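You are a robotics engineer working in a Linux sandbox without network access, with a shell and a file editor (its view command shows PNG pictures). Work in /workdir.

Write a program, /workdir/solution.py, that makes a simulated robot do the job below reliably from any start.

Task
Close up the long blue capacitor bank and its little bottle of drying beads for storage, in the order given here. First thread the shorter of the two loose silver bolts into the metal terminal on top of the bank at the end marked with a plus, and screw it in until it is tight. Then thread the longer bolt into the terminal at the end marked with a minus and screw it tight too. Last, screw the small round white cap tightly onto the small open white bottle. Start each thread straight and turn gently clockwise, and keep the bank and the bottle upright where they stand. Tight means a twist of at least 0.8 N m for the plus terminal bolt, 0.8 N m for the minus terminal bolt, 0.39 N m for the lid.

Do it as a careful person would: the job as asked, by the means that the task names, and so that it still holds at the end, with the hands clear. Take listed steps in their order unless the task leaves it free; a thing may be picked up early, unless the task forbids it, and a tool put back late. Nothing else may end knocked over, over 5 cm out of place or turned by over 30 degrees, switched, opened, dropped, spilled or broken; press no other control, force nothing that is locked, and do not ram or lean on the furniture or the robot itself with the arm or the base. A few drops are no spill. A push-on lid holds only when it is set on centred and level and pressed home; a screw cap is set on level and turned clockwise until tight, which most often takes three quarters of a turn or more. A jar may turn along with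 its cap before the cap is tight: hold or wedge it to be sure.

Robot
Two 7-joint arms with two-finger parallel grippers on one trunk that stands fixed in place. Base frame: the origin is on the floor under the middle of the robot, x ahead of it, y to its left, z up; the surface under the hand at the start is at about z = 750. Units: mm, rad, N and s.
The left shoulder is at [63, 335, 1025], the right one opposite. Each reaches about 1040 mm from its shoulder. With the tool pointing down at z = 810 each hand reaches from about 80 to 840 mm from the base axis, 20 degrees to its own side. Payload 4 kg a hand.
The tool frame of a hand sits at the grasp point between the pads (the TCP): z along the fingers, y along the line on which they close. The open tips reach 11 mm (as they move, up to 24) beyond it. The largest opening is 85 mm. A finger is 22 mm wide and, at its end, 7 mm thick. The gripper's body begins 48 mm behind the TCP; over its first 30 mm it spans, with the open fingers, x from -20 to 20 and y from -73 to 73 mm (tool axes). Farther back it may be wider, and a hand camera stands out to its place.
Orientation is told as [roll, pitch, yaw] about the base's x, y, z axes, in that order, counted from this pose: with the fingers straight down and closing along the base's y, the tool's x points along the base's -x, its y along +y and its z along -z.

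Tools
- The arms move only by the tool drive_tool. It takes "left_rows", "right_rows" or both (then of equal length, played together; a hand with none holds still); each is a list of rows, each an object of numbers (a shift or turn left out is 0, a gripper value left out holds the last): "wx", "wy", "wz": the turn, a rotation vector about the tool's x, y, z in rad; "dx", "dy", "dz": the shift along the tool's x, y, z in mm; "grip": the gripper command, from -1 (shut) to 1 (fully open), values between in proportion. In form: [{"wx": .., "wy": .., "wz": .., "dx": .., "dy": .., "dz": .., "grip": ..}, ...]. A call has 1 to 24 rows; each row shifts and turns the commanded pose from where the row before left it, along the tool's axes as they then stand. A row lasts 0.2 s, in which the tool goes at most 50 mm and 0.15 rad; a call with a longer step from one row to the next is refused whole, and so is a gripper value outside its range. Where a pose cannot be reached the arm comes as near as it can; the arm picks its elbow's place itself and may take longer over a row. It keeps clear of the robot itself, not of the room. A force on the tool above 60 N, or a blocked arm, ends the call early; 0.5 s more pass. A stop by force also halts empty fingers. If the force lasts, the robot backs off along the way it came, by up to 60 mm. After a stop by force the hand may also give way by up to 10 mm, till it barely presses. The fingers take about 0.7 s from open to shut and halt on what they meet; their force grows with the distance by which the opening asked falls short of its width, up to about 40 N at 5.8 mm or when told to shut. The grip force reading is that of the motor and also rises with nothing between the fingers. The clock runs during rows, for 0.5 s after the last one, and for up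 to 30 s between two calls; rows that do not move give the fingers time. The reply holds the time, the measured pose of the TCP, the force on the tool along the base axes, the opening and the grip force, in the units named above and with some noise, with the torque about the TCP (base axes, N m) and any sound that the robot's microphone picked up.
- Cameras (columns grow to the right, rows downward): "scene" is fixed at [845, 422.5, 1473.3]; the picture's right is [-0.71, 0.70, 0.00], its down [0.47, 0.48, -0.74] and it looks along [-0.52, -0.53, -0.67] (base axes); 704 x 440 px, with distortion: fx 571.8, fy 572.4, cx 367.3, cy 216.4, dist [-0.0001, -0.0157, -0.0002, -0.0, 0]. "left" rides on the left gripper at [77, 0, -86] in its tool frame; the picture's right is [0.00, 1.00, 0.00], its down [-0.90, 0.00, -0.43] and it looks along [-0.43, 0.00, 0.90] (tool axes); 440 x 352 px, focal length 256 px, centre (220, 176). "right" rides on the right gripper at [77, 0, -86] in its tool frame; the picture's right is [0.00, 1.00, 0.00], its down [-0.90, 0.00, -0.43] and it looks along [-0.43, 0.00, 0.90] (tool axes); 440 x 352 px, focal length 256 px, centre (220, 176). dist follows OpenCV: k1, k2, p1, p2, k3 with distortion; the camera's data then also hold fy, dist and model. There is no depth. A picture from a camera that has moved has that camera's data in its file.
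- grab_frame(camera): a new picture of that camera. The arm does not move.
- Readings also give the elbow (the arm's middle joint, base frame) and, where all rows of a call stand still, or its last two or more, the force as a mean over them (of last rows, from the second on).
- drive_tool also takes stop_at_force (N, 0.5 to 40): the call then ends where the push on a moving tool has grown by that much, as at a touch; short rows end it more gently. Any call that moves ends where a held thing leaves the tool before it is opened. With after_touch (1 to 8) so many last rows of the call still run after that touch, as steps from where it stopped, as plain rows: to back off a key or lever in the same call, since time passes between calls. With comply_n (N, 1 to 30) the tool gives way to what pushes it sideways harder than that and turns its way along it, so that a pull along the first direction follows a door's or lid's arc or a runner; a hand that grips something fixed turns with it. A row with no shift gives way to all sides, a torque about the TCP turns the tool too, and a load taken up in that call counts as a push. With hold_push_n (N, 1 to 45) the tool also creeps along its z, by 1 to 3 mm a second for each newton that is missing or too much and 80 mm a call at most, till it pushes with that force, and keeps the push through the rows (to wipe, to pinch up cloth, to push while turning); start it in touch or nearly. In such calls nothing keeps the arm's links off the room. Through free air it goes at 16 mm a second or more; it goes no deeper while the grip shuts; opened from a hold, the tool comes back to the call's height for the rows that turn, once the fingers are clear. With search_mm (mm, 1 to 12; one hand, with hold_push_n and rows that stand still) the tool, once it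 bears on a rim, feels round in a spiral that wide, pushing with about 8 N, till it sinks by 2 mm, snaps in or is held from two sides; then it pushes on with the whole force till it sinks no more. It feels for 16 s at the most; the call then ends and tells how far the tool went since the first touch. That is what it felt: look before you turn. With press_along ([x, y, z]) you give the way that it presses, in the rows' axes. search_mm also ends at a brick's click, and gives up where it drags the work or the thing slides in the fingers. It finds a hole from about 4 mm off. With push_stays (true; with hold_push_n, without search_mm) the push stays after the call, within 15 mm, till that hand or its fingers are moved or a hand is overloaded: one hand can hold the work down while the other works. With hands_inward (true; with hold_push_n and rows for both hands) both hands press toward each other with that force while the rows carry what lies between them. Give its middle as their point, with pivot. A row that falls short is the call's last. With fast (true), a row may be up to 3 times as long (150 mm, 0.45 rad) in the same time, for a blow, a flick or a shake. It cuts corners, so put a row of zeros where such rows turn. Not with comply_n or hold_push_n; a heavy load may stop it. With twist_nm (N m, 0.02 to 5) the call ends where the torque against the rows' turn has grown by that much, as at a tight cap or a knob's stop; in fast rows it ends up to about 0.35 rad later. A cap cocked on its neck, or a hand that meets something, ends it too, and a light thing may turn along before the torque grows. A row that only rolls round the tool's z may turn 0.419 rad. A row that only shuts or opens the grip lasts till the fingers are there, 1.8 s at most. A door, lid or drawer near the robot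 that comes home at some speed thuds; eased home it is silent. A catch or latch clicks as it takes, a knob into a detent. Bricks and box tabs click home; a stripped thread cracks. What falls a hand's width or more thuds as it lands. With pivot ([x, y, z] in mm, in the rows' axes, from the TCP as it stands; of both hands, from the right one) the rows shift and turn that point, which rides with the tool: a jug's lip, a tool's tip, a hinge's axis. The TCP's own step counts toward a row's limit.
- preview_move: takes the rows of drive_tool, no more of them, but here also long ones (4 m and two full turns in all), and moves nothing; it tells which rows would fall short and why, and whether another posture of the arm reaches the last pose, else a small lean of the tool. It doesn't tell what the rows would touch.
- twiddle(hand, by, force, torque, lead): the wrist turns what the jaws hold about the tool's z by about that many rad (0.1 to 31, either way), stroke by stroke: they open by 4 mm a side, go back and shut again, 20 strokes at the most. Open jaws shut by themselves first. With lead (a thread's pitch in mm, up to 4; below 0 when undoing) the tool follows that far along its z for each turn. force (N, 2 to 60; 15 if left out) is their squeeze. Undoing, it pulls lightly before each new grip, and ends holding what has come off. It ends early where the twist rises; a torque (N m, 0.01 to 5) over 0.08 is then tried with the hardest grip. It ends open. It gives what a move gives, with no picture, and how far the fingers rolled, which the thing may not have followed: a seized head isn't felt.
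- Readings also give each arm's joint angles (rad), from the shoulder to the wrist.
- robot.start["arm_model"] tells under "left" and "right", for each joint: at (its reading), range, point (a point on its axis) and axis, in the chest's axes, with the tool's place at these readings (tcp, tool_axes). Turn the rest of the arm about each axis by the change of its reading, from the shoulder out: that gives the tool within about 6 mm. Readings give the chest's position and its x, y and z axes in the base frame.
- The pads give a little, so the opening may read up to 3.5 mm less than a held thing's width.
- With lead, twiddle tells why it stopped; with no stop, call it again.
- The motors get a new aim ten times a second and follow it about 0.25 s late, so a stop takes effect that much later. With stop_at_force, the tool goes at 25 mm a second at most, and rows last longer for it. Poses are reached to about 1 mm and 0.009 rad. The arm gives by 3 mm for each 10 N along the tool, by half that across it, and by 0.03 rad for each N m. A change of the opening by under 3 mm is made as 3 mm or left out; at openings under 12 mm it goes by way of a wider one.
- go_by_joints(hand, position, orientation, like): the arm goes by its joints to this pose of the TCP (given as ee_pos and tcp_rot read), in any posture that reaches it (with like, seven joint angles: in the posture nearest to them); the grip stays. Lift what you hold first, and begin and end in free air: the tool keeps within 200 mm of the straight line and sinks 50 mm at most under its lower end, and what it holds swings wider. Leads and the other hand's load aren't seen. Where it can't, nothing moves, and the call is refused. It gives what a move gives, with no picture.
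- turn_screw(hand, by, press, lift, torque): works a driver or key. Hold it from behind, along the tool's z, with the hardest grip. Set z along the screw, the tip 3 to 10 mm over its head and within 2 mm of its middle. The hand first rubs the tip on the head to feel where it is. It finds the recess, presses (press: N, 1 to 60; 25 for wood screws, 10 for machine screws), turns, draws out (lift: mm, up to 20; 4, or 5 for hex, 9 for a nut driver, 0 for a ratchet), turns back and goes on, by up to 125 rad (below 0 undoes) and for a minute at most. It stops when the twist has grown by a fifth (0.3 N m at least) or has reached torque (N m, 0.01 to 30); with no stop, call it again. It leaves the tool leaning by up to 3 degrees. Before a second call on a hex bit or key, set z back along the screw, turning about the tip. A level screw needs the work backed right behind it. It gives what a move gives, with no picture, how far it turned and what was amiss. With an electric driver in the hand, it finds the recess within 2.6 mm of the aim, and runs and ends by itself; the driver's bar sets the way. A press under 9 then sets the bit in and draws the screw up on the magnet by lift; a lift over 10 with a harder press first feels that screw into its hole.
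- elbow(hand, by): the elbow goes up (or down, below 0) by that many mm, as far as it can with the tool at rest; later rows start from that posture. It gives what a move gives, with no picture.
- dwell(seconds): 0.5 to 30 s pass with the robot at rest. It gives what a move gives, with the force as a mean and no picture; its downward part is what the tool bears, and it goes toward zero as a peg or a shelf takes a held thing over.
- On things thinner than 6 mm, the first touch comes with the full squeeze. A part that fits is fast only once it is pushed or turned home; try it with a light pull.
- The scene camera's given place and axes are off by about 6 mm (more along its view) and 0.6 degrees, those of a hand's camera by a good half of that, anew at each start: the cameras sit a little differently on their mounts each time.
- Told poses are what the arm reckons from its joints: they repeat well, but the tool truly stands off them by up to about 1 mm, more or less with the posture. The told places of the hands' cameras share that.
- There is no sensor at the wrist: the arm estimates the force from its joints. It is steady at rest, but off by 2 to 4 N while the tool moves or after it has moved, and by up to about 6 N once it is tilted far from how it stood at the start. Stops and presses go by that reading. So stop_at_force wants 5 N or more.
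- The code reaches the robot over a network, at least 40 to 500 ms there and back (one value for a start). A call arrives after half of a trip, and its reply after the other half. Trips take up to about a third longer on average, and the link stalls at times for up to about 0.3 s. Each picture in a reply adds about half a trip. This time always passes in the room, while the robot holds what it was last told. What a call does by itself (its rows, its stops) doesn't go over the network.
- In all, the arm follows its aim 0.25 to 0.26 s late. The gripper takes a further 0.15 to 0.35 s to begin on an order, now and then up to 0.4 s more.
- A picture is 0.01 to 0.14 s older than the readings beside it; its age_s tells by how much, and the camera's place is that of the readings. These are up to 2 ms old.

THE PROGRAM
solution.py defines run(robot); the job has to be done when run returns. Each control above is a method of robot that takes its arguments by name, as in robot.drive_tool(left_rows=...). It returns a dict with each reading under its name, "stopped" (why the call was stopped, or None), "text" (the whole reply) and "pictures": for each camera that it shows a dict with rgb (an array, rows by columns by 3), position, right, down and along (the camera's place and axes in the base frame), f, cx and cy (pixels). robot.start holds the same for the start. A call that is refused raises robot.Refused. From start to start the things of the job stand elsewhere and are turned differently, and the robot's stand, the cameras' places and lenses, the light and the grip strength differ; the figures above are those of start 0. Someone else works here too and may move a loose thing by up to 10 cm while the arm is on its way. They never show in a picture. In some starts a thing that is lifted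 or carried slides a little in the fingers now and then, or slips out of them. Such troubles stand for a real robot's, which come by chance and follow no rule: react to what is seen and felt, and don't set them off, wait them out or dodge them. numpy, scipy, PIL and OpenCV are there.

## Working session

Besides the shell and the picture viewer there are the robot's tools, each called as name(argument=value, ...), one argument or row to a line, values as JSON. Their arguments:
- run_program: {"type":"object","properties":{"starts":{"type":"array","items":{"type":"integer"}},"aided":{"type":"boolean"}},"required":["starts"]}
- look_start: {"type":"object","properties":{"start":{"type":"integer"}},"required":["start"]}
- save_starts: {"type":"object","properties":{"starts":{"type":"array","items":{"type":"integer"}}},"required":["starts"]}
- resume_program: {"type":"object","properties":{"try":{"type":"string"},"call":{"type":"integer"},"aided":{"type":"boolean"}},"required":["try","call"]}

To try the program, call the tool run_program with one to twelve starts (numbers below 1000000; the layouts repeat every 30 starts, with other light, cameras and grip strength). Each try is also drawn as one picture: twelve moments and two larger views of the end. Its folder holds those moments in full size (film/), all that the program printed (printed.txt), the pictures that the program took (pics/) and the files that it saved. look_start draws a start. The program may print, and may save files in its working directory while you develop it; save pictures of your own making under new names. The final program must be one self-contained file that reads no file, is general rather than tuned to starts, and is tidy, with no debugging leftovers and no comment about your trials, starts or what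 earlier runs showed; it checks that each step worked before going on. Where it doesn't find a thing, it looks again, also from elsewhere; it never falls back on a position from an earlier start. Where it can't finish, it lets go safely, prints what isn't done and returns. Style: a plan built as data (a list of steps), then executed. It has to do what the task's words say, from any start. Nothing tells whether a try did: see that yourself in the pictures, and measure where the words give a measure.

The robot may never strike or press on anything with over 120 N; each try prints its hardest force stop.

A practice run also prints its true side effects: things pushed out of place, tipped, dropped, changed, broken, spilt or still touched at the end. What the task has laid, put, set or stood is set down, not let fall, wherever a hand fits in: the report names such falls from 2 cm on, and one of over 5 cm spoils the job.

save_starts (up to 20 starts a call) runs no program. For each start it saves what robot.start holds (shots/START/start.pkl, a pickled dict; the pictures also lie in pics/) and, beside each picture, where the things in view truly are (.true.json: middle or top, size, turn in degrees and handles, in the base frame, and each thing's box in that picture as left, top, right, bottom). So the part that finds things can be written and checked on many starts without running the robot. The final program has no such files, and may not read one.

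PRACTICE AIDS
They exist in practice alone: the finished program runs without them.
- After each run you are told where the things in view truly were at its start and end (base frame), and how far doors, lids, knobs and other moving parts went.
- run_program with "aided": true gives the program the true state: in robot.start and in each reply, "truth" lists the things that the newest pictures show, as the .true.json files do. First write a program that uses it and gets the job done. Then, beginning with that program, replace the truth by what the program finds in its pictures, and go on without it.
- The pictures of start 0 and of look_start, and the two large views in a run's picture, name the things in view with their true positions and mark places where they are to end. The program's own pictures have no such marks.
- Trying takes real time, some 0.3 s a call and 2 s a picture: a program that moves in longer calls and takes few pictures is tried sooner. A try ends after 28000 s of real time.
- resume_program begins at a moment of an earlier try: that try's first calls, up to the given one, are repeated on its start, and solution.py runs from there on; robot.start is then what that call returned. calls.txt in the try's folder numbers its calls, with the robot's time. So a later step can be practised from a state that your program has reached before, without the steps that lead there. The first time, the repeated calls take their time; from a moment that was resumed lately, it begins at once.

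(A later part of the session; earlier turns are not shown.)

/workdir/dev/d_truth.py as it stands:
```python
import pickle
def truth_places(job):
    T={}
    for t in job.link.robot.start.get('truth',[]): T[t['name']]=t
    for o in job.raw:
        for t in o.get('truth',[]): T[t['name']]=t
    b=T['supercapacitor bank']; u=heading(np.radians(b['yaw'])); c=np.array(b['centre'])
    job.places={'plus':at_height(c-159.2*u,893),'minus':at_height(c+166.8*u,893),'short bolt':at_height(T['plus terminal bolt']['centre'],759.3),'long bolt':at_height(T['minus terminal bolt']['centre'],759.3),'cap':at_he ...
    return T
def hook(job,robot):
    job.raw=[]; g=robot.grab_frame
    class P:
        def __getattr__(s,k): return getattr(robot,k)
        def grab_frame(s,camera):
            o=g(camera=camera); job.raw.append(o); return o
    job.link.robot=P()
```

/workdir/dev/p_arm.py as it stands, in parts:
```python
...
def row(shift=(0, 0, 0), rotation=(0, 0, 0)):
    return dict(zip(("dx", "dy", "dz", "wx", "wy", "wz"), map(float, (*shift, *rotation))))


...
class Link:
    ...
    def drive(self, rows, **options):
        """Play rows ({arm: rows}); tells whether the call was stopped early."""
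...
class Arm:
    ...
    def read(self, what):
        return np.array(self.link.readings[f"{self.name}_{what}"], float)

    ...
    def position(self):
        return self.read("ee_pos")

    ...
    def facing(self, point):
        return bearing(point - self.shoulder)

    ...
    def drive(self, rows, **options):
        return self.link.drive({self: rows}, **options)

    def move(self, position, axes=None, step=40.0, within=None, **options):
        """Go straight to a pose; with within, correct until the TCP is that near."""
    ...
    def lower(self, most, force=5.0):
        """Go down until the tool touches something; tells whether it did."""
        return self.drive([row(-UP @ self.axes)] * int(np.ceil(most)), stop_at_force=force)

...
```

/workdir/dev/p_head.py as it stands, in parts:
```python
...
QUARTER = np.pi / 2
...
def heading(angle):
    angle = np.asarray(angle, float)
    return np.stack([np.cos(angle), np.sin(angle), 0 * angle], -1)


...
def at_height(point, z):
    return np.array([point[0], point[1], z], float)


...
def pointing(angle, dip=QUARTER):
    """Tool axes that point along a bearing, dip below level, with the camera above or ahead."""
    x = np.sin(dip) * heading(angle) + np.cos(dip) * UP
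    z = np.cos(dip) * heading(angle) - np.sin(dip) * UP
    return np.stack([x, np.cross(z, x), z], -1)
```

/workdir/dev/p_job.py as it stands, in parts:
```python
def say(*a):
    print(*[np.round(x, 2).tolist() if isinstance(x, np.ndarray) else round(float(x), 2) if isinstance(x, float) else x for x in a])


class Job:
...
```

```bash
cd /workdir && ls runs; for d in runs/003* runs/004* runs/005* runs/006* runs/007*; do echo == $d; cut -c1-260 $d/printed.txt | tail -22; done; tail -8 runs/007_start0/calls.txt | cut -c1-200
```

```text
003_start0
004_start0
005_start0
006_start0
007_start0
008_start0
009_start0
010_start0
011_start0
012_start0
013_start0
014_start31
014_start32
014_start33
014_start34
014_start35
014_start36
015_start0
015_start1
015_start2
015_start3
015_start4
015_start5
015_start6
015_start7
015_start8
015_start9
016_start0
017_start0
017_start5
018_start6
== runs/003_start0
move->[ 380. -130.  990.] t 13.4 right [378.4, -131.0, 989.4] [0.002, -0.004, 0.0] F [0.9, -1.5, -1.2] T [0.16, 0.0, -0.07] op 85.2 0.0 q [-0.33, 0.873, -1.717, 1.775, 0.864, 1.548, 1.651] stop None
   >> ["right joints allow a turn about the tool's z of: [5.585, -1.745]"]
move->[ 380. -130.  850.] t 15.2 right [380.4, -129.5, 850.0] [0.002, 0.0, 0.0] F [1.0, -1.4, -0.9] T [0.24, 0.07, 0.03] op 85.2 0.0 q [-0.258, 1.054, -1.487, 1.993, 1.119, 1.297, 1.492] stop None
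   >> ["right joints allow a turn about the tool's z of: [6.283, -1.745]"]
move->[ 380. -130.  800.] t 17.2 right [380.4, -130.0, 800.1] [0.002, 0.0, 0.007] F [0.1, -1.1, -1.0] T [0.12, -0.05, -0.03] op 34.4 0.0 q [-0.227, 1.131, -1.393, 2.04, 1.239, 1.229, 1.433] stop None
   >> ["right joints allow a turn about the tool's z of: [6.283, -1.745]"]
move->[ 380. -130.  900.] t 19.0 right [380.4, -130.3, 900.4] [-0.004, 0.002, -0.002] F [0.3, -0.9, -1.0] T [0.19, -0.09, -0.03] op 34.4 0.0 q [-0.286, 0.983, -1.578, 1.923, 1.007, 1.386, 1.555] stop None
   >> ["right joints allow a turn about the tool's z of: [6.283, -1.745]"]
move->[ 390. -130.  830.] t 21.1 right [390.1, -129.4, 830.3] [0.006, -0.702, -0.002] F [1.2, -0.4, 0.1] T [-0.02, 0.14, 0.13] op 34.4 0.0 q [0.234, 0.983, -1.168, 2.51, 1.836, 1.504, 0.414] stop None
   >> ["right joints allow a turn about the tool's z of: [3.491, -2.793]"]
move->[ 380. -130. 1000.] t 23.6 right [380.2, -129.1, 999.7] [-0.004, 0.0, -0.005] F [-0.3, 0.0, -0.8] T [-0.04, -0.1, -0.07] op 34.4 0.1 q [-0.312, 0.892, -1.752, 1.74, 0.871, 1.607, 1.634] stop None
   >> ["right joints allow a turn about the tool's z of: [5.585, -1.745]"]
move->[370. 170. 800.] t 26.2 left [369.7, 170.6, 799.4] [0.002, 0.002, 0.0] F [-1.0, 1.2, -0.6] T [-0.22, 0.05, 0.21] op 85.2 0.0 q [0.473, 0.518, 0.002, 2.159, -0.002, 0.466, 2.672] stop None
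   >> ["left joints allow a turn about the tool's z of: [1.571, -6.283]"]
move->[ 370.  170. 1000.] t 28.3 left [369.6, 170.6, 1000.1] [-0.002, -0.002, 0.0] F [-0.6, 1.4, -0.7] T [-0.17, 0.1, 0.07] op 85.2 0.0 q [0.464, 0.148, -0.009, 1.854, 0.002, 1.138, 2.667] stop None
   >> ["left joints allow a turn about the tool's z of: [0.349, -5.934]"]
move->[ 533.  185. 1000.] t 29.9 left [533.3, 184.4, 999.7] [0.0, 0.002, 0.0] F [-2.5, 0.8, -0.4] T [-0.1, -0.12, -0.02] op 85.2 0.0 q [0.335, 0.478, 0.065, 1.379, -0.031, 1.288, 2.873] stop None
   >> ["left joints allow a turn about the tool's z of: [1.047, -6.283]"]
move->[533. 205. 930.] t 33.5 left [531.4, 201.0, 943.8] [0.007, 0.0, -1.19] F [-0.2, 0.1, 1.8] T [-0.12, 0.09, 0.0] op 85.2 0.0 q [-0.297, 1.398, -2.044, 1.496, 1.422, 2.051, 3.056] stop None
   >> ['left hand out of reach, approached as far as the arm can: row 10 (row 10: joint 6, 7 at its end (1 is at the shoulder); short by 6.0 mm and 0.14 rad)', "left joints allow a turn about the tool's z of: [0.0, -6.283]"]
move->[533. 205. 850.] t 34.8 left [529.7, 200.4, 940.0] [0.007, 0.001, -1.199] F [-1.1, -0.2, 0.8] T [-0.03, -0.01, 0.09] op 85.2 0.1 q [-0.298, 1.403, -2.04, 1.508, 1.422, 2.046, 3.058] stop None
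   >> ['left hand out of reach, approached as far as the arm can: row 1 (row 1: joint 6, 7 at its end (1 is at the shoulder); short by 27.0 mm and 0.087 rad)', "left joints allow a turn about the tool's z of: [0.0, -6.283]"]
== runs/004_start0
move->[533. 185. 930.] t 64.1 left [533.0, 185.5, 929.1] [0.001, -0.003, -0.004] F [-1.4, -0.7, -0.3] T [0.19, -0.07, -0.11] op 85.2 0.0 q [-0.33, 0.888, -1.251, 1.494, 0.855, 1.375, 2.168] stop None
   >> ["left joints allow a turn about the tool's z of: [1.047, -6.283]"]
drive_tool t 66.7 left [532.7, 184.7, 930.2] [-0.004, -0.005, 1.569] F [-0.9, -0.2, -1.8] T [0.1, 0.04, -0.02] op 85.2 0.0 q [0.251, 0.541, -0.075, 1.513, 0.051, 1.086, 1.234] stop None
   >> ["left joints allow a turn about the tool's z of: [2.618, -5.236]"]
drive_tool t 69.2 left [532.6, 184.8, 929.7] [-0.002, -0.002, 3.142] F [-1.2, 1.5, -0.1] T [-0.42, -0.09, -0.06] op 85.2 0.1 q [0.935, 0.764, 1.155, 1.541, -0.714, 1.311, 0.307] stop None
   >> ["left joints allow a turn about the tool's z of: [4.189, -3.665]"]
drive_tool t 72.1 left [532.5, 184.5, 929.8] [0.003, 0.008, -1.571] F [-0.7, -0.7, 0.1] T [0.14, 0.06, -0.06] op 85.2 0.1 q [1.023, 1.009, 1.56, 1.546, -1.005, 1.569, -1.049] stop None
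   >> ["left joints allow a turn about the tool's z of: [5.76, -2.094]"]
drive_tool t 77.2 left [532.7, 184.9, 929.8] [0.002, 0.0, 0.0] F [-1.3, -0.4, 0.7] T [0.11, 0.01, -0.02] op 85.2 0.1 q [-0.344, 0.948, -1.346, 1.487, 0.925, 1.44, 2.117] stop None
   >> ["left joints allow a turn about the tool's z of: [1.047, -6.283]"]
move->[533. 185. 930.] t 80.3 left [532.6, 184.2, 930.3] [-0.001, -0.002, 1.569] F [-1.7, 0.5, -0.7] T [-0.03, -0.23, -0.03] op 85.2 0.0 q [-0.253, 0.757, -1.002, 1.492, 0.658, 1.253, 0.74] stop None
   >> ["left joints allow a turn about the tool's z of: [2.618, -5.236]"]
move->[533. 225. 930.] t 81.2 left [533.3, 225.5, 930.1] [-0.003, 0.002, 1.565] F [-0.9, -0.4, -0.6] T [0.04, 0.04, -0.01] op 85.2 0.1 q [-0.354, 0.74, -1.012, 1.531, 0.653, 1.234, 0.817] stop None
   >> ["left joints allow a turn about the tool's z of: [2.618, -5.236]"]
move->[ 533.  225. 1000.] t 84.6 left [532.9, 225.0, 999.2] [0.0, 0.005, 0.002] F [-1.6, 0.3, -0.3] T [-0.16, -0.08, 0.0] op 85.2 0.1 q [-0.436, 0.864, -1.419, 1.389, 0.848, 1.578, 2.243] stop None
   >> ["left joints allow a turn about the tool's z of: [1.047, -6.109]"]
move->[473. 235. 900.] t 86.0 left [473.0, 235.1, 899.8] [-0.004, -0.002, 0.005] F [-1.0, 0.1, 0.3] T [0.05, 0.06, -0.11] op 85.2 0.0 q [-0.541, 0.915, -1.398, 1.784, 0.941, 1.302, 2.04] stop None
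   >> ["left joints allow a turn about the tool's z of: [1.222, -6.283]"]
move->[483. 215. 830.] t 88.2 left [483.4, 214.6, 830.4] [0.003, -0.705, -0.002] F [-0.5, 2.0, 2.0] T [-0.32, 0.07, -0.23] op 85.2 0.1 q [-0.255, 0.937, -1.101, 2.47, 2.122, 1.241, 0.766] stop None
   >> ["left joints allow a turn about the tool's z of: [3.491, -4.189]"]
move->[ 350  300 1050] t 91.1 left [351.1, 299.5, 1049.8] [-0.007, -0.003, -0.004] F [-0.3, 0.2, -1.0] T [-0.05, 0.17, -0.04] op 85.2 0.1 q [-1.03, 0.719, -1.957, 1.848, 0.654, 1.595, 2.135] stop None
   >> ["left joints allow a turn about the tool's z of: [1.396, -6.109]"]
== runs/005_start0
      truth plus terminal washer [609.0, -208.0, 901.0] None None -0.2
twiddle t 65.4 r [608.3, -208.3, 957.8] [-0.003, -0.005, 0.78] F [0.3, -0.9, -0.6] T [0.05, 0.04, 0.02] op 26.0 0.1 q7 -2.337 stop None
   >> ['fingers rolled: 3.002', 'strokes: 3']
      truth supercapacitor bank [571.0, -54.0, 821.0] 104.0 0 None
      truth plus terminal bolt [608.0, -208.0, 917.0] 93.0 0 None
      truth plus terminal nut [608.0, -208.0, 907.0] None None 90.0
      truth plus spring washer [608.0, -208.0, 902.0] None None 0.3
      truth plus terminal washer [608.0, -208.0, 900.0] None None -0.2
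twiddle t 89.8 r [608.7, -207.6, 957.9] [-0.01, -0.001, 0.917] F [0.4, -0.4, -0.7] T [-0.01, 0.05, -0.03] op 26.0 0.1 q7 -2.222 stop None
   >> ['fingers rolled: 3.002', 'strokes: 3']
      truth supercapacitor bank [571.0, -54.0, 821.0] 104.0 0 None
      truth plus terminal bolt [609.0, -208.0, 917.0] -79.0 0 None
      truth plus terminal nut [609.0, -208.0, 906.0] None None 90.0
      truth plus spring washer [609.0, -208.0, 902.0] None None 0.3
      truth plus terminal washer [609.0, -208.0, 900.0] None None -0.2
twiddle t 114.0 r [608.4, -208.4, 956.9] [-0.012, -0.003, 1.052] F [0.4, -1.7, 0.1] T [0.14, 0.04, -0.08] op 26.0 0.2 q7 -2.096 stop None
   >> ['fingers rolled: 3.002', 'strokes: 3']
      truth supercapacitor bank [571.0, -54.0, 821.0] 104.0 0 None
      truth plus terminal bolt [609.0, -208.0, 916.0] 109.0 0 None
      truth plus terminal nut [609.0, -208.0, 905.0] None None 90.0
      truth plus spring washer [609.0, -208.0, 901.0] None None 0.3
      truth plus terminal washer [609.0, -208.0, 899.0] None None -0.2
== runs/006_start0
twiddle t 145.8 r [608.3, -208.0, 956.0] [-0.018, 0.0, 1.059] F [-0.5, -0.4, -0.8] T [0.0, -0.07, 0.01] op 26.0 0.0 q7 -2.091 stop None
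   >> ['fingers rolled: 6.283', 'strokes: 3']
      truth supercapacitor bank [571.0, -54.0, 821.0] 104.0 0 None
      truth plus terminal bolt [609.0, -208.0, 915.0] 110.0 0 None
twiddle t 177.2 r [608.3, -207.7, 954.2] [-0.019, -0.002, 1.058] F [-0.9, -0.6, -0.9] T [0.11, -0.16, 0.08] op 26.0 0.0 q7 -2.089 stop None
   >> ['fingers rolled: 6.283', 'strokes: 3']
      truth supercapacitor bank [571.0, -54.0, 821.0] 104.0 0 None
      truth plus terminal bolt [609.0, -208.0, 914.0] 111.0 0 None
twiddle t 209.0 r [608.4, -207.5, 952.8] [-0.026, 0.0, 1.053] F [-0.9, -1.2, -1.3] T [0.17, -0.2, -0.05] op 24.8 0.1 q7 -2.098 stop None
   >> ['fingers rolled: 6.283', 'strokes: 3']
      truth supercapacitor bank [571.0, -54.0, 821.0] 104.0 0 None
      truth plus terminal bolt [609.0, -208.0, 913.0] 110.0 0 None
twiddle t 241.3 r [608.6, -206.9, 951.2] [-0.035, 0.002, 1.054] F [0.5, -1.5, -1.2] T [0.22, 0.06, -0.03] op 24.8 0.1 q7 -2.098 stop None
   >> ['fingers rolled: 6.283', 'strokes: 3']
      truth supercapacitor bank [571.0, -54.0, 821.0] 104.0 0 None
      truth plus terminal bolt [609.0, -208.0, 911.0] 110.0 0 None
twiddle t 273.1 r [606.9, -208.2, 951.3] [-0.039, 0.014, 1.065] F [-0.8, -0.9, -1.6] T [0.03, -0.22, 0.01] op 26.4 0.0 q7 -2.094 stop None
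   >> ['fingers rolled: 6.283', 'strokes: 3']
      truth supercapacitor bank [571.0, -54.0, 821.0] 104.0 0 None
      truth plus terminal bolt [608.0, -208.0, 911.0] 102.0 0 None
== runs/007_start0
      truth plus terminal bolt [609.0, -208.0, 911.0] 101.0 0 None
drive_tool t 269.2 r [609.4, -208.1, 956.6] [-0.003, -0.005, -3.007] F [0.7, -1.5, -1.0] T [0.17, 0.13, -0.07] op 14.4 39.9 q7 -0.415 stop None
drive_tool t 270.7 r [609.2, -208.0, 956.6] [0.0, -0.007, 3.073] F [-1.8, -2.8, -1.2] T [0.09, 0.07, -0.13] op 13.2 39.9 q7 -0.597 stop None
drive_tool t 272.3 r [609.2, -208.0, 956.6] [0.002, -0.002, 2.887] F [1.6, -2.8, -0.4] T [-0.02, -0.03, 0.28] op 14.0 40.0 q7 -0.773 stop None
      truth supercapacitor bank [571.0, -54.0, 821.0] 104.0 0 None
      truth plus terminal bolt [609.0, -208.0, 911.0] 101.0 0 None
drive_tool t 274.1 r [608.8, -207.9, 956.6] [0.002, -0.003, 2.684] F [-1.9, -4.1, -1.1] T [0.17, -0.11, 0.21] op 14.8 39.8 q7 -0.951 stop None
drive_tool t 275.6 r [608.6, -207.7, 956.6] [0.002, -0.004, 2.483] F [-1.9, -0.7, -1.2] T [0.04, -0.28, 0.11] op 14.8 39.9 q7 -1.126 stop None
drive_tool t 277.1 r [609.3, -208.1, 956.6] [0.005, -0.005, 2.273] F [1.2, -2.2, -1.4] T [0.24, 0.01, -0.07] op 14.4 40.0 q7 -1.309 stop None
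      truth supercapacitor bank [571.0, -54.0, 821.0] 104.0 0 None
      truth plus terminal bolt [609.0, -208.0, 911.0] 101.0 0 None
drive_tool t 279.0 r [609.2, -208.1, 956.6] [0.004, 0.0, 2.07] F [0.4, -1.3, -1.0] T [0.02, 0.0, -0.21] op 13.6 39.9 q7 -1.504 stop None
drive_tool t 280.5 r [609.1, -207.8, 956.6] [0.003, 0.0, 1.888] F [0.0, -0.7, -1.1] T [-0.09, -0.12, 0.31] op 13.6 39.7 q7 -1.663 stop None
drive_tool t 282.1 r [609.0, -207.9, 956.6] [0.001, -0.002, 1.686] F [1.0, -0.7, -0.9] T [-0.02, -0.15, 0.24] op 14.4 39.4 q7 -1.841 stop None
      truth supercapacitor bank [571.0, -54.0, 821.0] 104.0 0 None
      truth plus terminal bolt [609.0, -208.0, 911.0] 101.0 0 None
drive_tool t 283.9 r [609.1, -207.7, 956.6] [0.005, 0.004, 1.478] F [0.0, -0.6, -1.5] T [0.03, -0.11, 0.07] op 14.8 39.8 q7 -2.023 stop None
drive_tool t 285.4 r [609.1, -208.0, 956.6] [0.003, 0.002, 1.281] F [-1.3, -2.6, -1.5] T [0.24, -0.19, 0.03] op 14.8 39.4 q7 -2.196 stop None
drive_tool t 286.9 r [609.1, -207.4, 956.5] [0.004, 0.002, 1.07] F [0.0, -1.4, -1.2] T [-0.06, -0.1, -0.15] op 14.0 39.1 q7 -2.393 stop None
      truth supercapacitor bank [571.0, -54.0, 821.0] 104.0 0 None
      truth plus terminal bolt [609.0, -208.0, 911.0] 101.0 0 None
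drive_tool t 288.7 r [609.3, -207.3, 956.5] [0.002, 0.002, 0.89] F [0.2, -0.9, -1.4] T [0.05, -0.14, 0.28] op 13.2 40.2 q7 -2.552 stop None
69 280.5 s drive_tool
70 282.1 s drive_tool
71 282.3 s grab_frame
72 283.9 s drive_tool
73 285.4 s drive_tool
74 286.9 s drive_tool
75 287.1 s grab_frame
76 288.7 s drive_tool
```

```bash
cd /workdir && cat dev/e2.py dev/e3.py dev/e4.py dev/e5.py dev/base0.py; cat runs/018_start6/printed.txt
```

```text
def run(robot):
    b=B(robot); T={t['name']:t for t in robot.start['truth']}
    h='right'
    bolt=np.array(T['plus terminal bolt']['centre'])
    bank=T['supercapacitor bank']; c=np.array(bank['centre']); a=np.radians(bank['yaw']); u=np.array([np.cos(a),np.sin(a),0])
    term=c-156*u; term[2]=893
    def turn(h,a):
        n=int(np.ceil(abs(a)/0.4)); b.call('drive_tool',show=h,**{h+'_rows':[{'wz':a/n}]*n+[{},{}]})
    def spin(h,tag,s):
        for i in range(4):
            b.pic(h,f'{tag}_{i}')
            if i<3: turn(h,s*np.pi/2)
    b.move(h,term+[0,0,120],R0); spin(h,'t120',1)
    b.move(h,term+[0,0,30],b.pose(h)[1]); spin(h,'t30',-1)
    b.move(h,term+[0,0,100],R0)
    b.move(h,[bolt[0],bolt[1],990],R0); b.pic(h,'b990')
    b.move(h,[bolt[0],bolt[1],835],R0); spin(h,'b835',1)
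    turn(h,-1.5*np.pi)
    b.move(h,[bolt[0],bolt[1]-100,1050],R0)
    h='left'
    lid=np.array(T['lid']['centre']); bo=np.array(T['silica gel bottle']['centre'])
    b.move(h,[lid[0],lid[1],790],R0); spin(h,'lid',-1)
    b.move(h,[lid[0],lid[1],1000],b.pose(h)[1]); spin(h,'lid1000',1)
    b.move(h,[bo[0],bo[1],1000],R0); b.pic(h,'bot1000')
    b.move(h,[bo[0],bo[1],930],R0); spin(h,'bot930',-1); turn(h,1.5*np.pi)
    b.move(h,[bo[0],bo[1],930],rotz(1.57)@R0)
    b.move(h,[bo[0],bo[1]+40,930],rotz(1.57)@R0);  b.pic(h,'bot930s')
    b.move(h,[bo[0],bo[1]+40,1000],R0)
    b.move(h,[bo[0]-60,bo[1]+50,900],R0)
    b.move(h,[bo[0]-50,bo[1]+30,830],rv([0,-0.7,0])@R0);  b.pic(h,'botside')
    b.move(h,[350,300,1050],R0)
def run(robot):
    b=B(robot); h='right'
    R=rotz(-np.pi/2)@R0
    b.move(h,[380.3,-129.9,960],R,grip=-0.3)
    b.move(h,[380.3,-129.9,830],R)
    b.move(h,[380.3,-129.9,819.5],R,step=5)
    b.move(h,[380.3,-129.9,819.5],R,step=5); b.pic(h,'pre')
    b.grip(h,-1); b.pic(h,'grip'); b.tr(h,'plus')
    b.move(h,[380.3,-129.9,990],R); b.pic(h,'lift'); b.tr(h,'plus')
    b.move(h,[607.8,-204.2,990],R)
    b.move(h,[607.8,-204.2,967],R,step=8)
    b.move(h,[607.8,-204.2,967],R,step=8); b.pic(h,'over'); b.tr(h,'plus')
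    b.call('drive_tool',show=h,right_rows=[{'dz':1}]*14,stop_at_force=6); b.pic(h,'touch'); b.tr(h,'plus')
    b.call('drive_tool',show=h,right_rows=[{}]*5,hold_push_n=8,search_mm=4); b.pic(h,'search'); b.tr(h,'plus')
    for i in range(4):
        b.call('twiddle',show=h,hand=h,by=3.0,lead=1.25,torque=1.0); b.pic(h,f'tw{i}'); b.tr(h,'plus','super')
def run(robot):
    b=B(robot); h='right'
    for i in range(5):
        o=b.call('twiddle',show=h,hand=h,by=6.28,lead=1.25,torque=1.0); b.tr(h,'plus terminal bolt','super')
    b.pic(h,'end')
def run(robot):
    b=B(robot); h='right'
    R=rotz(np.radians(-58.0))@R0
    p=[608.7,-207.8,955.5]
    b.move(h,[608.7,-207.8,975],b.pose(h)[1],grip=-0.3)
    n=9; b.call('drive_tool',show=h,right_rows=[{'wz':-(np.radians(-58)+2*np.pi-b.last['right_tcp_rot'][2])/12}]*12)
    b.move(h,[608.7,-207.8,975],R)
    b.move(h,p,R,step=6); b.move(h,p,R,step=6); b.pic(h,'pre'); b.tr(h,'plus terminal bolt','super')
    b.grip(h,-1)
    for i in range(22):
        b.call('drive_tool',show=h,right_rows=[{'wz':0.1}]*2+[{}]*2)
        if i%3==2: b.tr(h,'plus terminal bolt','super')
import numpy as np, cv2, pickle, time
from scipy.spatial.transform import Rotation as Rot
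R0=np.diag([-1.,1.,-1.])
def rotz(a): return Rot.from_euler('z',a).as_matrix()
def rv(v): return Rot.from_rotvec(v).as_matrix()
def R_of(rpy): return Rot.from_euler('xyz',rpy).as_matrix()@R0
def rpy_of(R): return Rot.from_matrix(R@R0.T).as_euler('xyz')
class B:
    def __init__(s,robot):
        s.r=robot; s.last=robot.start; s.n=0; s.log=[]
    def pose(s,h): return np.array(s.last[h+'_ee_pos'],float),R_of(s.last[h+'_tcp_rot'])
    def call(s,name,show=None,**k):
        o=getattr(s.r,name)(**k)
        if 'left_ee_pos' in o: s.last=o
        if show: s.show(show,name)
        return o
    def show(s,h,tag=''):
        o=s.last
        print(tag,'t',o['t'],h[0],o[h+'_ee_pos'],o[h+'_tcp_rot'],'F',o[h+'_contact_force'],'T',o[h+'_wrist_torque'],'op',o[h+'_opening'],o[h+'_grasp_force'],'q7',o[h+'_joint angles'][6],'stop',o['stopped'])
        extra=[l for l in o['text'].split('\n') if not l.startswith(('left_','right_','chest','t:','left joints allow','right joints allow'))]
        if extra: print('   >>',extra)
    def rows(s,h,p,R,step=45,rot=0.14,grip=None):
        p0,Ra=s.pose(h); w=Rot.from_matrix(Ra.T@R).as_rotvec(); d=np.array(p)-p0
        n=int(max(1,np.ceil(np.linalg.norm(d)/step),np.ceil(np.linalg.norm(w)/rot)))
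        out=[]
        for i in range(n):
            Ri=Ra@rv(w*i/n); dl=Ri.T@d/n
            r=dict(dx=dl[0],dy=dl[1],dz=dl[2],wx=w[0]/n,wy=w[1]/n,wz=w[2]/n)
            r={k:float(v) for k,v in r.items()}
            if grip is not None: r['grip']=grip
            out.append(r)
        return out
    def move(s,h,p,R,step=45,grip=None,show=True,**k):
        rows=s.rows(h,p,R,step,grip=grip)
        for i in range(0,len(rows),24):
            o=s.call('drive_tool',**{h+'_rows':rows[i:i+24]},**k)
            if o['stopped']: break
        if show: s.show(h,'move->'+str(np.round(p,1)))
        return o
    def grip(s,h,g):
        return s.call('drive_tool',show=h,**{h+'_rows':[{'grip':g},{},{}]})
    def pic(s,c,tag):
        o=s.r.grab_frame(camera=c); p=o['pictures'][c]
        cv2.imwrite(f'x_{tag}.png',np.asarray(p['rgb'])[...,::-1])
        s.log.append((tag,c,dict(p),{k:v for k,v in s.last.items() if k not in('pictures',)}))
        pickle.dump(s.log,open('log.pkl','wb'))
        return o

    def tr(s,c,*names):
        o=s.r.grab_frame(camera=c)
        for t in o.get('truth',[]):
            if any(n in t['name'] for n in names): print('      truth',t['name'],t['centre'],t.get('yaw'),t.get('tilt'),t.get('now'))
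  cal [369.74, 120.22, 762.0] 1.0 -0.4
  cal [370.63, 121.87, 762.0] 1.0 -0.52
  cal [368.68, 119.78, 762.0] 1.0 -0.44
  cal [368.34, 117.5, 762.0] 1.0 -0.5
  cal [369.99, 119.98, 762.0] 1.0 -0.47
  cal [368.75, 118.76, 762.0] 1.0 -0.48
CAL right [-1.01, -0.4, -6.64, 7.49, 0.38, -1.58] [369.33, 119.68, 762.0] 0.26
bolt [379.18, -180.12, 759.3] 0.74
bolt [379.26, -180.27, 759.3] 0.71
at [379.3, -180.6, 821.4] yaw [0.0, -0.11, -154.53] F [0.2, -0.8, 0.4] T [0.14, -0.05, 0.17] 28.1  []
grip [379.4, -180.6, 821.5] yaw [0.0, 0.0, -154.53] F [0.4, -0.9, 0.7] T [0.12, -0.06, 0.16] 14.5  []
held [379.04, -180.17, 759.3] 0.74 [-0.14, -0.55, 62.2]
hover [670.7, -21.3, 985.2] yaw [0.11, 0.0, -58.9] F [0.8, 0.4, 0.1] T [-0.01, -0.07, 0.04] 13.3  []
held 0.8 [-0.9, 0.26, 62.2]
term [646.86, 18.17, 893.0] 0.99
held 0.84 [0.06, -0.06, 62.2]
term [646.97, 17.07, 893.0] 0.91
ready [646.9, 18.0, 975.0] yaw [-0.29, -0.29, -58.61] F [-0.5, -0.7, 0.8] T [0.06, -0.24, -0.09] 13.3  []
ERR [-1006.09, -402.2, -6635.37, 7.49, 0.38, -1.58]
```

```bash
cd /workdir/dev && cat > e22.py <<'EOF'
def st(arm,tag): say(tag,arm.position,'yaw',np.degrees(arm.read('tcp_rot')),'F',arm.read('contact_force'),'T',arm.read('wrist_torque'),arm.opening,(arm.link.readings['stopped'] or '')[:40], [l for l in arm.link.readings['text'].split('\n') if 'sound' in l or 'hear' in l])
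def tr(job,cam,*names):
    o=job.link.robot.grab_frame(camera=cam)
    for t in o.get('truth',[]):
        if any(n in t['name'] for n in names): print('      truth',t['name'],t['centre'],t.get('yaw'),t.get('tilt'),t.get('now'))
def run(robot):
    job=Job(robot); arm=job.right
    t=np.array([646.9,17.6,893]); ax=arm.axes; ax=pointing(arm.facing(t)+QUARTER)
    for off in (4.5,3.2,2.2,1.5,0.8,0):
        p=t+off*heading(0.8)
        arm.move(at_height(p,970),ax,within=0.35); st(arm,f'off {off}')
        arm.lower(14); st(arm,' touch'); z=arm.position[2]
        arm.drive([row(rotation=(0,0,np.pi/22))]*22+[{}],hold_push_n=6); st(arm,' turned'); tr(job,'right','plus terminal bolt','bank')
        z=arm.position[2]
        s=arm.drive([row((0,0,-1))]*6,stop_at_force=6); st(arm,' pulled')
        if s: break
        arm.move(at_height(p,972))
EOF
cat > mk.sh <<'EOF'
#!/bin/bash
cd /workdir/dev; cat p_head.py p_see.py p_fit.py p_arm.py p_job.py d_truth.py "$@" > ../solution.py
EOF
chmod +x mk.sh; ./mk.sh e22.py
```

```text
(no output)
```

resume_program(
  try="runs/018_start6",
  call=44,
  aided=true,
)

```text
start 6: the program crashed; ended at 91 s after 12 calls; force stops 0; side effects: none; picture: runs/019_start6/film.png
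truly, at the start (base frame, mm): supercapacitor bank middle [590.0, -131.0, 821.0], turned -111.0 degrees; silica gel bottle middle [373.0, 249.0, 782.0], turned 65.0 degrees; plus terminal bolt middle [380.0, -180.0, 776.0], turned 90.0 degrees; lid middle [370.0, 120.0, 756.0], turned 90.0 degrees; steel parts dish middle [650.0, 345.0, 771.0], turned 90.0 degrees; insulating tape middle [620.0, 150.0, 759.0], turned 90.0 degrees; plus terminal nut middle [380.0, -180.0, 765.0], turned to 90.0 degrees (shut 0.0, open 7862.0); plus terminal washer middle [380.0, -180.0, 758.0], slid to -0.2 (shut 0.0, open 27.0); minus terminal bolt middle [380.0, -20.0, 784.0], turned 90.0 degrees; round battery middle [715.0, 241.0, 757.0], turned 78.0 degrees; nine-volt battery middle [718.0, 165.0, 774.0], turned 75.0 degrees; minus terminal nut middle [380.0, -20.0, 765.0], turned to 90.0 degrees (shut 0.0, open 12470.0); minus terminal washer middle [380.0, -20.0, 758.0], slid to -0.2 (shut 0.0, open 43.0); round battery middle [750.0, 241.0, 757.0], turned 98.0 degrees; pen pot middle [595.0, 570.0, 799.0], turned 90.0 degrees; nine-volt battery middle [730.0, 115.0, 774.0], turned 100.0 degrees
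truly, at the end (base frame, mm): supercapacitor bank middle [590.0, -131.0, 821.0], turned -111.0 degrees; silica gel bottle middle [373.0, 249.0, 782.0], turned 65.0 degrees; plus terminal bolt middle [649.0, 20.0, 919.0], turned 169.0 degrees; plus terminal nut middle [649.0, 20.0, 908.0], turned to 90.0 degrees (shut 0.0, open 7862.0); plus spring washer middle [649.0, 20.0, 904.0], slid to 0.3 (shut 0.0, open 28.0); plus terminal washer middle [649.0, 20.0, 901.0], slid to -0.2 (shut 0.0, open 27.0); nine-volt battery middle [730.0, 115.0, 774.0], turned 100.0 degrees; insulating tape middle [620.0, 150.0, 759.0], turned 90.0 degrees; nine-volt battery middle [718.0, 165.0, 774.0], turned 75.0 degrees; round battery middle [715.0, 241.0, 757.0], turned 78.0 degrees; test lamp middle [850.0, 150.0, 771.0], turned 82.0 degrees; round battery middle [750.0, 241.0, 757.0], turned 98.0 degrees; minus terminal bolt middle [380.0, -20.0, 784.0], turned 90.0 degrees; minus terminal nut middle [380.0, -20.0, 765.0], turned to 90.0 degrees (shut 0.0, open 12470.0); minus terminal washer middle [380.0, -20.0, 758.0], slid to -0.2 (shut 0.0, open 43.0); black clip lead middle [863.0, -143.0, 752.0]
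truly, parts that move: plus terminal nut turns from 0 (shut) to 7862 (open) degrees: 90 at the start, 90 to 90 on the way, 90 at the end; plus terminal washer slides from 0 (shut) to 27 (open) mm: -0.2 at the start, -0.2 to -0.2 on the way, -0.2 at the end; minus terminal nut turns from 0 (shut) to 12470 (open) degrees: 90 at the start, 90 to 90 on the way, 90 at the end; minus terminal washer slides from 0 (shut) to 43 (open) mm: -0.2 at the start, -0.2 to -0.2 on the way, -0.2 at the end; multimeter range dial turns from 0 (shut) to 180 (open) degrees: 54 at the start, 54 to 54 on the way, 54 at the end; black probe-end clip lever turns from 0 (shut) to 38 (open) degrees: 3.1 at the start, 3.1 to 3.1 on the way, 3.1 at the end; red probe-end clip lever turns from 0 (shut) to 38 (open) degrees: 3.4 at the start, 3.4 to 3.4 on the way, 3.4 at the end; plus spring washer slides from 0 (shut) to 28 (open) mm: 0.3 at the start, 0.3 to 0.3 on the way, 0.3 at the end
off 4.5 [650.2, 20.6, 970.1] yaw [0.0, 0.0, -59.19] F [0.8, -1.1, -0.2] T [0.14, -0.1, -0.08] 13.3  []
 touch [650.3, 20.6, 963.9] yaw [0.0, 0.0, -59.19] F [1.5, -1.0, 0.1] T [0.05, 0.14, -0.01] 13.3 stopped in row 13 (right hand): the forc []
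 turned [649.8, 20.2, 963.7] yaw [-0.17, -0.29, 120.72] F [-0.2, -0.8, 4.8] T [0.12, -0.19, 0.04] 12.8  []
      truth supercapacitor bank [590.0, -131.0, 821.0] -111.0 0 None
      truth plus terminal bolt [650.0, 19.0, 919.0] -12.0 1 None
 pulled [649.9, 20.9, 965.3] yaw [-0.17, -0.29, 120.72] F [0.3, 0.9, -0.5] T [-0.04, -0.17, 0.06] 12.8  []
Traceback (most recent call last):
  File "solution.py", line 517, in run
    arm.move(at_height(p,970),ax,within=0.35); st(arm,f'off {off}')
    ~~~~~~~~^^^^^^^^^^^^^^^^^^^^^^^^^^^^^^^^^
  File "solution.py", line 386, in move
    raise Setback(f"the {self.name} hand met something on its way")
<run_path>.Setback: the right hand met something on its way
```

```bash
cd /workdir && tail -14 runs/019_start6/calls.txt; ls runs/019_start6 runs/019_start6/pics | head -40
```

```text
43 67.0 s drive_tool
44 68.0 s drive_tool
45 68.9 s drive_tool
46 70.0 s drive_tool
47 70.9 s drive_tool
48 71.9 s drive_tool
49 75.0 s drive_tool
50 80.4 s drive_tool
51 80.5 s grab_frame
52 82.3 s drive_tool
53 83.3 s drive_tool
54 88.7 s drive_tool
55 89.7 s drive_tool
56 90.7 s drive_tool
runs/019_start6:
calls.txt
film
film.png
pics
printed.txt
solution.py

runs/019_start6/pics:
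065_right.json
065_right.png
```

View /workdir/runs/019_start6/film.png

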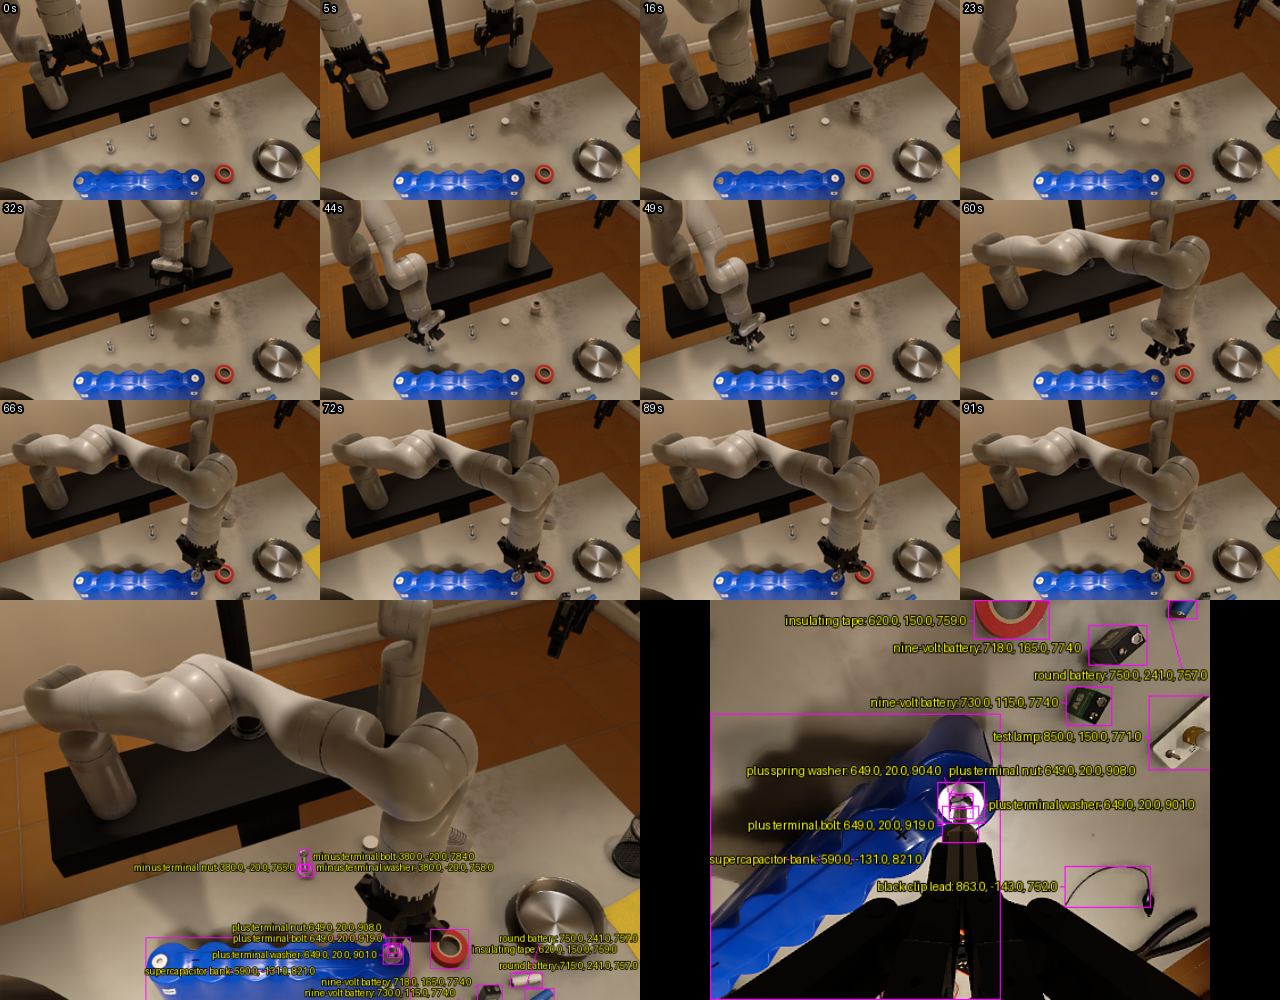

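```bash
cd /workdir/dev && cat >> d_truth.py <<'EOF'
def st(arm,tag): say(tag,arm.position,'yaw',np.degrees(arm.read('tcp_rot')),'F',arm.read('contact_force'),'T',arm.read('wrist_torque'),arm.opening,(arm.link.readings['stopped'] or '')[:140], extra(arm.link.readings))
def extra(o): return [l for l in o['text'].split('\n') if l and not l.startswith(('left_','right_','chest','t:','left joints allow','right joints allow','stopped'))]
def tr(job,cam,*names):
    o=job.link.robot.grab_frame(camera=cam)
    for t in o.get('truth',[]):
        if any(n in t['name'] for n in names): print('      truth',t['name'],t['centre'],t.get('yaw'),t.get('tilt'),t.get('now'))
def verbose(job,*arms):
    c=job.link.call
    def call(tool,**k):
        o=c(tool,**k)
        for a in arms: st(a,'    . '+a.name[0])
        return o
    job.link.call=call
EOF
cat > e22.py <<'EOF'
def run(robot):
    job=Job(robot); arm=job.right; verbose(job,arm)
    t=np.array([646.9,17.6,893]); ax=arm.axes; ax=pointing(arm.facing(t)+QUARTER)
    for off in (4.5,3.2,2.2,1.5,0.8,0):
        p=t+off*heading(0.8)
        arm.move(at_height(p,970),ax,within=0.5); print('off',off)
        arm.lower(14); z=arm.position[2]
        arm.drive([row(rotation=(0,0,np.pi/23))]*23+[{}],hold_push_n=6); tr(job,'right','plus terminal bolt','bank')
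        z=arm.position[2]
        s=arm.drive([row((0,0,-1))]*12,stop_at_force=6); tr(job,'right','plus terminal bolt','bank')
        if s: break
        arm.move(at_height(p,972))
EOF
./mk.sh e22.py
```

```text
(no output)
```

resume_program(
  try="runs/018_start6",
  call=44,
  aided=true,
)

```text
start 6: the program ran to its end; ended at 99 s after 15 calls; force stops 0; side effects: plus bolt is still touched; picture: runs/020_start6/film.png
truly, at the start (base frame, mm): supercapacitor bank middle [590.0, -131.0, 821.0], turned -111.0 degrees; silica gel bottle middle [373.0, 249.0, 782.0], turned 65.0 degrees; plus terminal bolt middle [380.0, -180.0, 776.0], turned 90.0 degrees; lid middle [370.0, 120.0, 756.0], turned 90.0 degrees; steel parts dish middle [650.0, 345.0, 771.0], turned 90.0 degrees; insulating tape middle [620.0, 150.0, 759.0], turned 90.0 degrees; plus terminal nut middle [380.0, -180.0, 765.0], turned to 90.0 degrees (shut 0.0, open 7862.0); plus terminal washer middle [380.0, -180.0, 758.0], slid to -0.2 (shut 0.0, open 27.0); minus terminal bolt middle [380.0, -20.0, 784.0], turned 90.0 degrees; round battery middle [715.0, 241.0, 757.0], turned 78.0 degrees; nine-volt battery middle [718.0, 165.0, 774.0], turned 75.0 degrees; minus terminal nut middle [380.0, -20.0, 765.0], turned to 90.0 degrees (shut 0.0, open 12470.0); minus terminal washer middle [380.0, -20.0, 758.0], slid to -0.2 (shut 0.0, open 43.0); round battery middle [750.0, 241.0, 757.0], turned 98.0 degrees; pen pot middle [595.0, 570.0, 799.0], turned 90.0 degrees; nine-volt battery middle [730.0, 115.0, 774.0], turned 100.0 degrees
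truly, at the end (base frame, mm): supercapacitor bank middle [590.0, -131.0, 821.0], turned -111.0 degrees; silica gel bottle middle [373.0, 249.0, 782.0], turned 65.0 degrees; plus terminal bolt middle [650.0, 19.0, 919.0], turned -11.0 degrees; plus terminal nut middle [650.0, 19.0, 908.0], turned to 90.0 degrees (shut 0.0, open 7862.0); plus spring washer middle [650.0, 19.0, 904.0], slid to 0.3 (shut 0.0, open 28.0); plus terminal washer middle [650.0, 19.0, 901.0], slid to -0.2 (shut 0.0, open 27.0); nine-volt battery middle [730.0, 115.0, 774.0], turned 100.0 degrees; insulating tape middle [620.0, 150.0, 759.0], turned 90.0 degrees; nine-volt battery middle [718.0, 165.0, 774.0], turned 75.0 degrees; round battery middle [715.0, 241.0, 757.0], turned 78.0 degrees; test lamp middle [850.0, 150.0, 771.0], turned 82.0 degrees; round battery middle [750.0, 241.0, 757.0], turned 98.0 degrees; minus terminal bolt middle [380.0, -20.0, 784.0], turned 90.0 degrees; minus terminal nut middle [380.0, -20.0, 765.0], turned to 90.0 degrees (shut 0.0, open 12470.0); minus terminal washer middle [380.0, -20.0, 758.0], slid to -0.2 (shut 0.0, open 43.0); lid middle [370.0, 120.0, 756.0], turned 90.0 degrees
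truly, parts that move: plus terminal nut turns from 0 (shut) to 7862 (open) degrees: 90 at the start, 90 to 90 on the way, 90 at the end; plus terminal washer slides from 0 (shut) to 27 (open) mm: -0.2 at the start, -0.2 to -0.2 on the way, -0.2 at the end; minus terminal nut turns from 0 (shut) to 12470 (open) degrees: 90 at the start, 90 to 90 on the way, 90 at the end; minus terminal washer slides from 0 (shut) to 43 (open) mm: -0.2 at the start, -0.2 to -0.2 on the way, -0.2 at the end; plus spring washer slides from 0 (shut) to 28 (open) mm: 0.3 at the start, 0.3 to 0.3 on the way, 0.3 at the end
    . r [650.3, 20.6, 969.5] yaw [0.0, 0.0, -59.19] F [-0.8, -1.6, -0.1] T [0.19, -0.28, -0.07] 13.3  []
    . r [650.3, 20.6, 970.2] yaw [0.0, 0.0, -59.19] F [0.2, -1.1, 0.5] T [0.13, -0.15, -0.12] 13.3  []
off 4.5
    . r [649.7, 20.7, 963.7] yaw [0.0, 0.0, -59.19] F [0.5, -1.3, 0.2] T [0.11, -0.11, -0.05] 13.3 stopped in row 13 (right hand): the force on the tool changed by as much as was asked; the commanded pose now lies on the row's line, as far []
    . r [649.8, 20.3, 963.5] yaw [-0.52, -0.23, 120.89] F [-0.8, -1.5, 4.9] T [0.24, -0.17, -0.16] 12.8  []
      truth supercapacitor bank [590.0, -131.0, 821.0] -111.0 0 None
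      truth plus terminal bolt [651.0, 20.0, 919.0] -11.0 0 None
    . r [649.7, 20.7, 971.6] yaw [-0.4, -0.23, 121.01] F [-1.7, -1.4, -0.4] T [0.31, -0.45, -0.12] 12.8  []
      truth supercapacitor bank [590.0, -131.0, 821.0] -111.0 0 None
      truth plus terminal bolt [651.0, 20.0, 926.0] -11.0 0 None
    . r [649.7, 20.7, 971.6] yaw [-0.29, -0.17, 121.01] F [0.0, -0.1, -0.5] T [0.05, -0.2, -0.07] 12.8  []
    . r [650.0, 20.8, 968.9] yaw [0.0, 0.0, -59.13] F [-0.5, -1.6, -0.4] T [0.14, -0.17, -0.01] 12.8  []
    . r [649.5, 20.1, 970.2] yaw [0.0, 0.0, -59.19] F [-0.8, -2.0, -0.9] T [0.29, -0.15, 0.04] 12.8  []
off 3.2
    . r [649.2, 19.9, 963.8] yaw [0.0, 0.0, -59.19] F [-0.7, -2.6, 0.3] T [0.38, -0.03, 0.01] 12.8 stopped in row 11 (right hand): the force on the tool changed by as much as was asked; the commanded pose now lies on the row's line, as far []
    . r [650.1, 20.5, 963.9] yaw [-0.17, 0.0, 121.01] F [0.7, -0.6, 5.0] T [0.13, -0.27, -0.13] 12.8  []
      truth supercapacitor bank [590.0, -131.0, 821.0] -111.0 0 None
      truth plus terminal bolt [651.0, 20.0, 919.0] -11.0 1 None
    . r [649.0, 19.9, 963.7] yaw [-0.11, 0.11, 120.78] F [-0.3, -1.0, 0.2] T [0.15, -0.14, -0.11] 12.8 stopped in row 4 (right hand): the force on the tool changed by as much as was asked; the commanded pose now lies on the row's line, as far  []
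      truth supercapacitor bank [590.0, -131.0, 821.0] -111.0 0 None
      truth plus terminal bolt [650.0, 19.0, 919.0] -11.0 0 None
```

```bash
cd /workdir/dev && sed -i 's/\[:140\]/[:20]/' d_truth.py && cat > e22.py <<'EOF'
def run(robot):
    job=Job(robot); arm=job.right
    t=np.array([646.9,17.6,893]); ax=arm.axes; ax=pointing(arm.facing(t)+QUARTER)
    for off in (3.2,2.4,1.8,1.2,0.6,0):
        p=t+off*heading(0.8)
        arm.move(at_height(p,970),ax,within=0.5); print('off',off)
        arm.lower(14); z=arm.position[2]; st(arm,'touch')
        arm.drive([row(rotation=(0,0,np.pi/23))]*23+[{}],hold_push_n=6); st(arm,'turned'); tr(job,'right','plus terminal bolt')
        z=arm.position[2]
        s=arm.drive([row((0,0,-1))]*12,stop_at_force=13);  st(arm,'pulled'); tr(job,'right','plus terminal bolt','bank')
        if s: break
        arm.move(at_height(p,972))
EOF
./mk.sh e22.py
```

```text
(no output)
```

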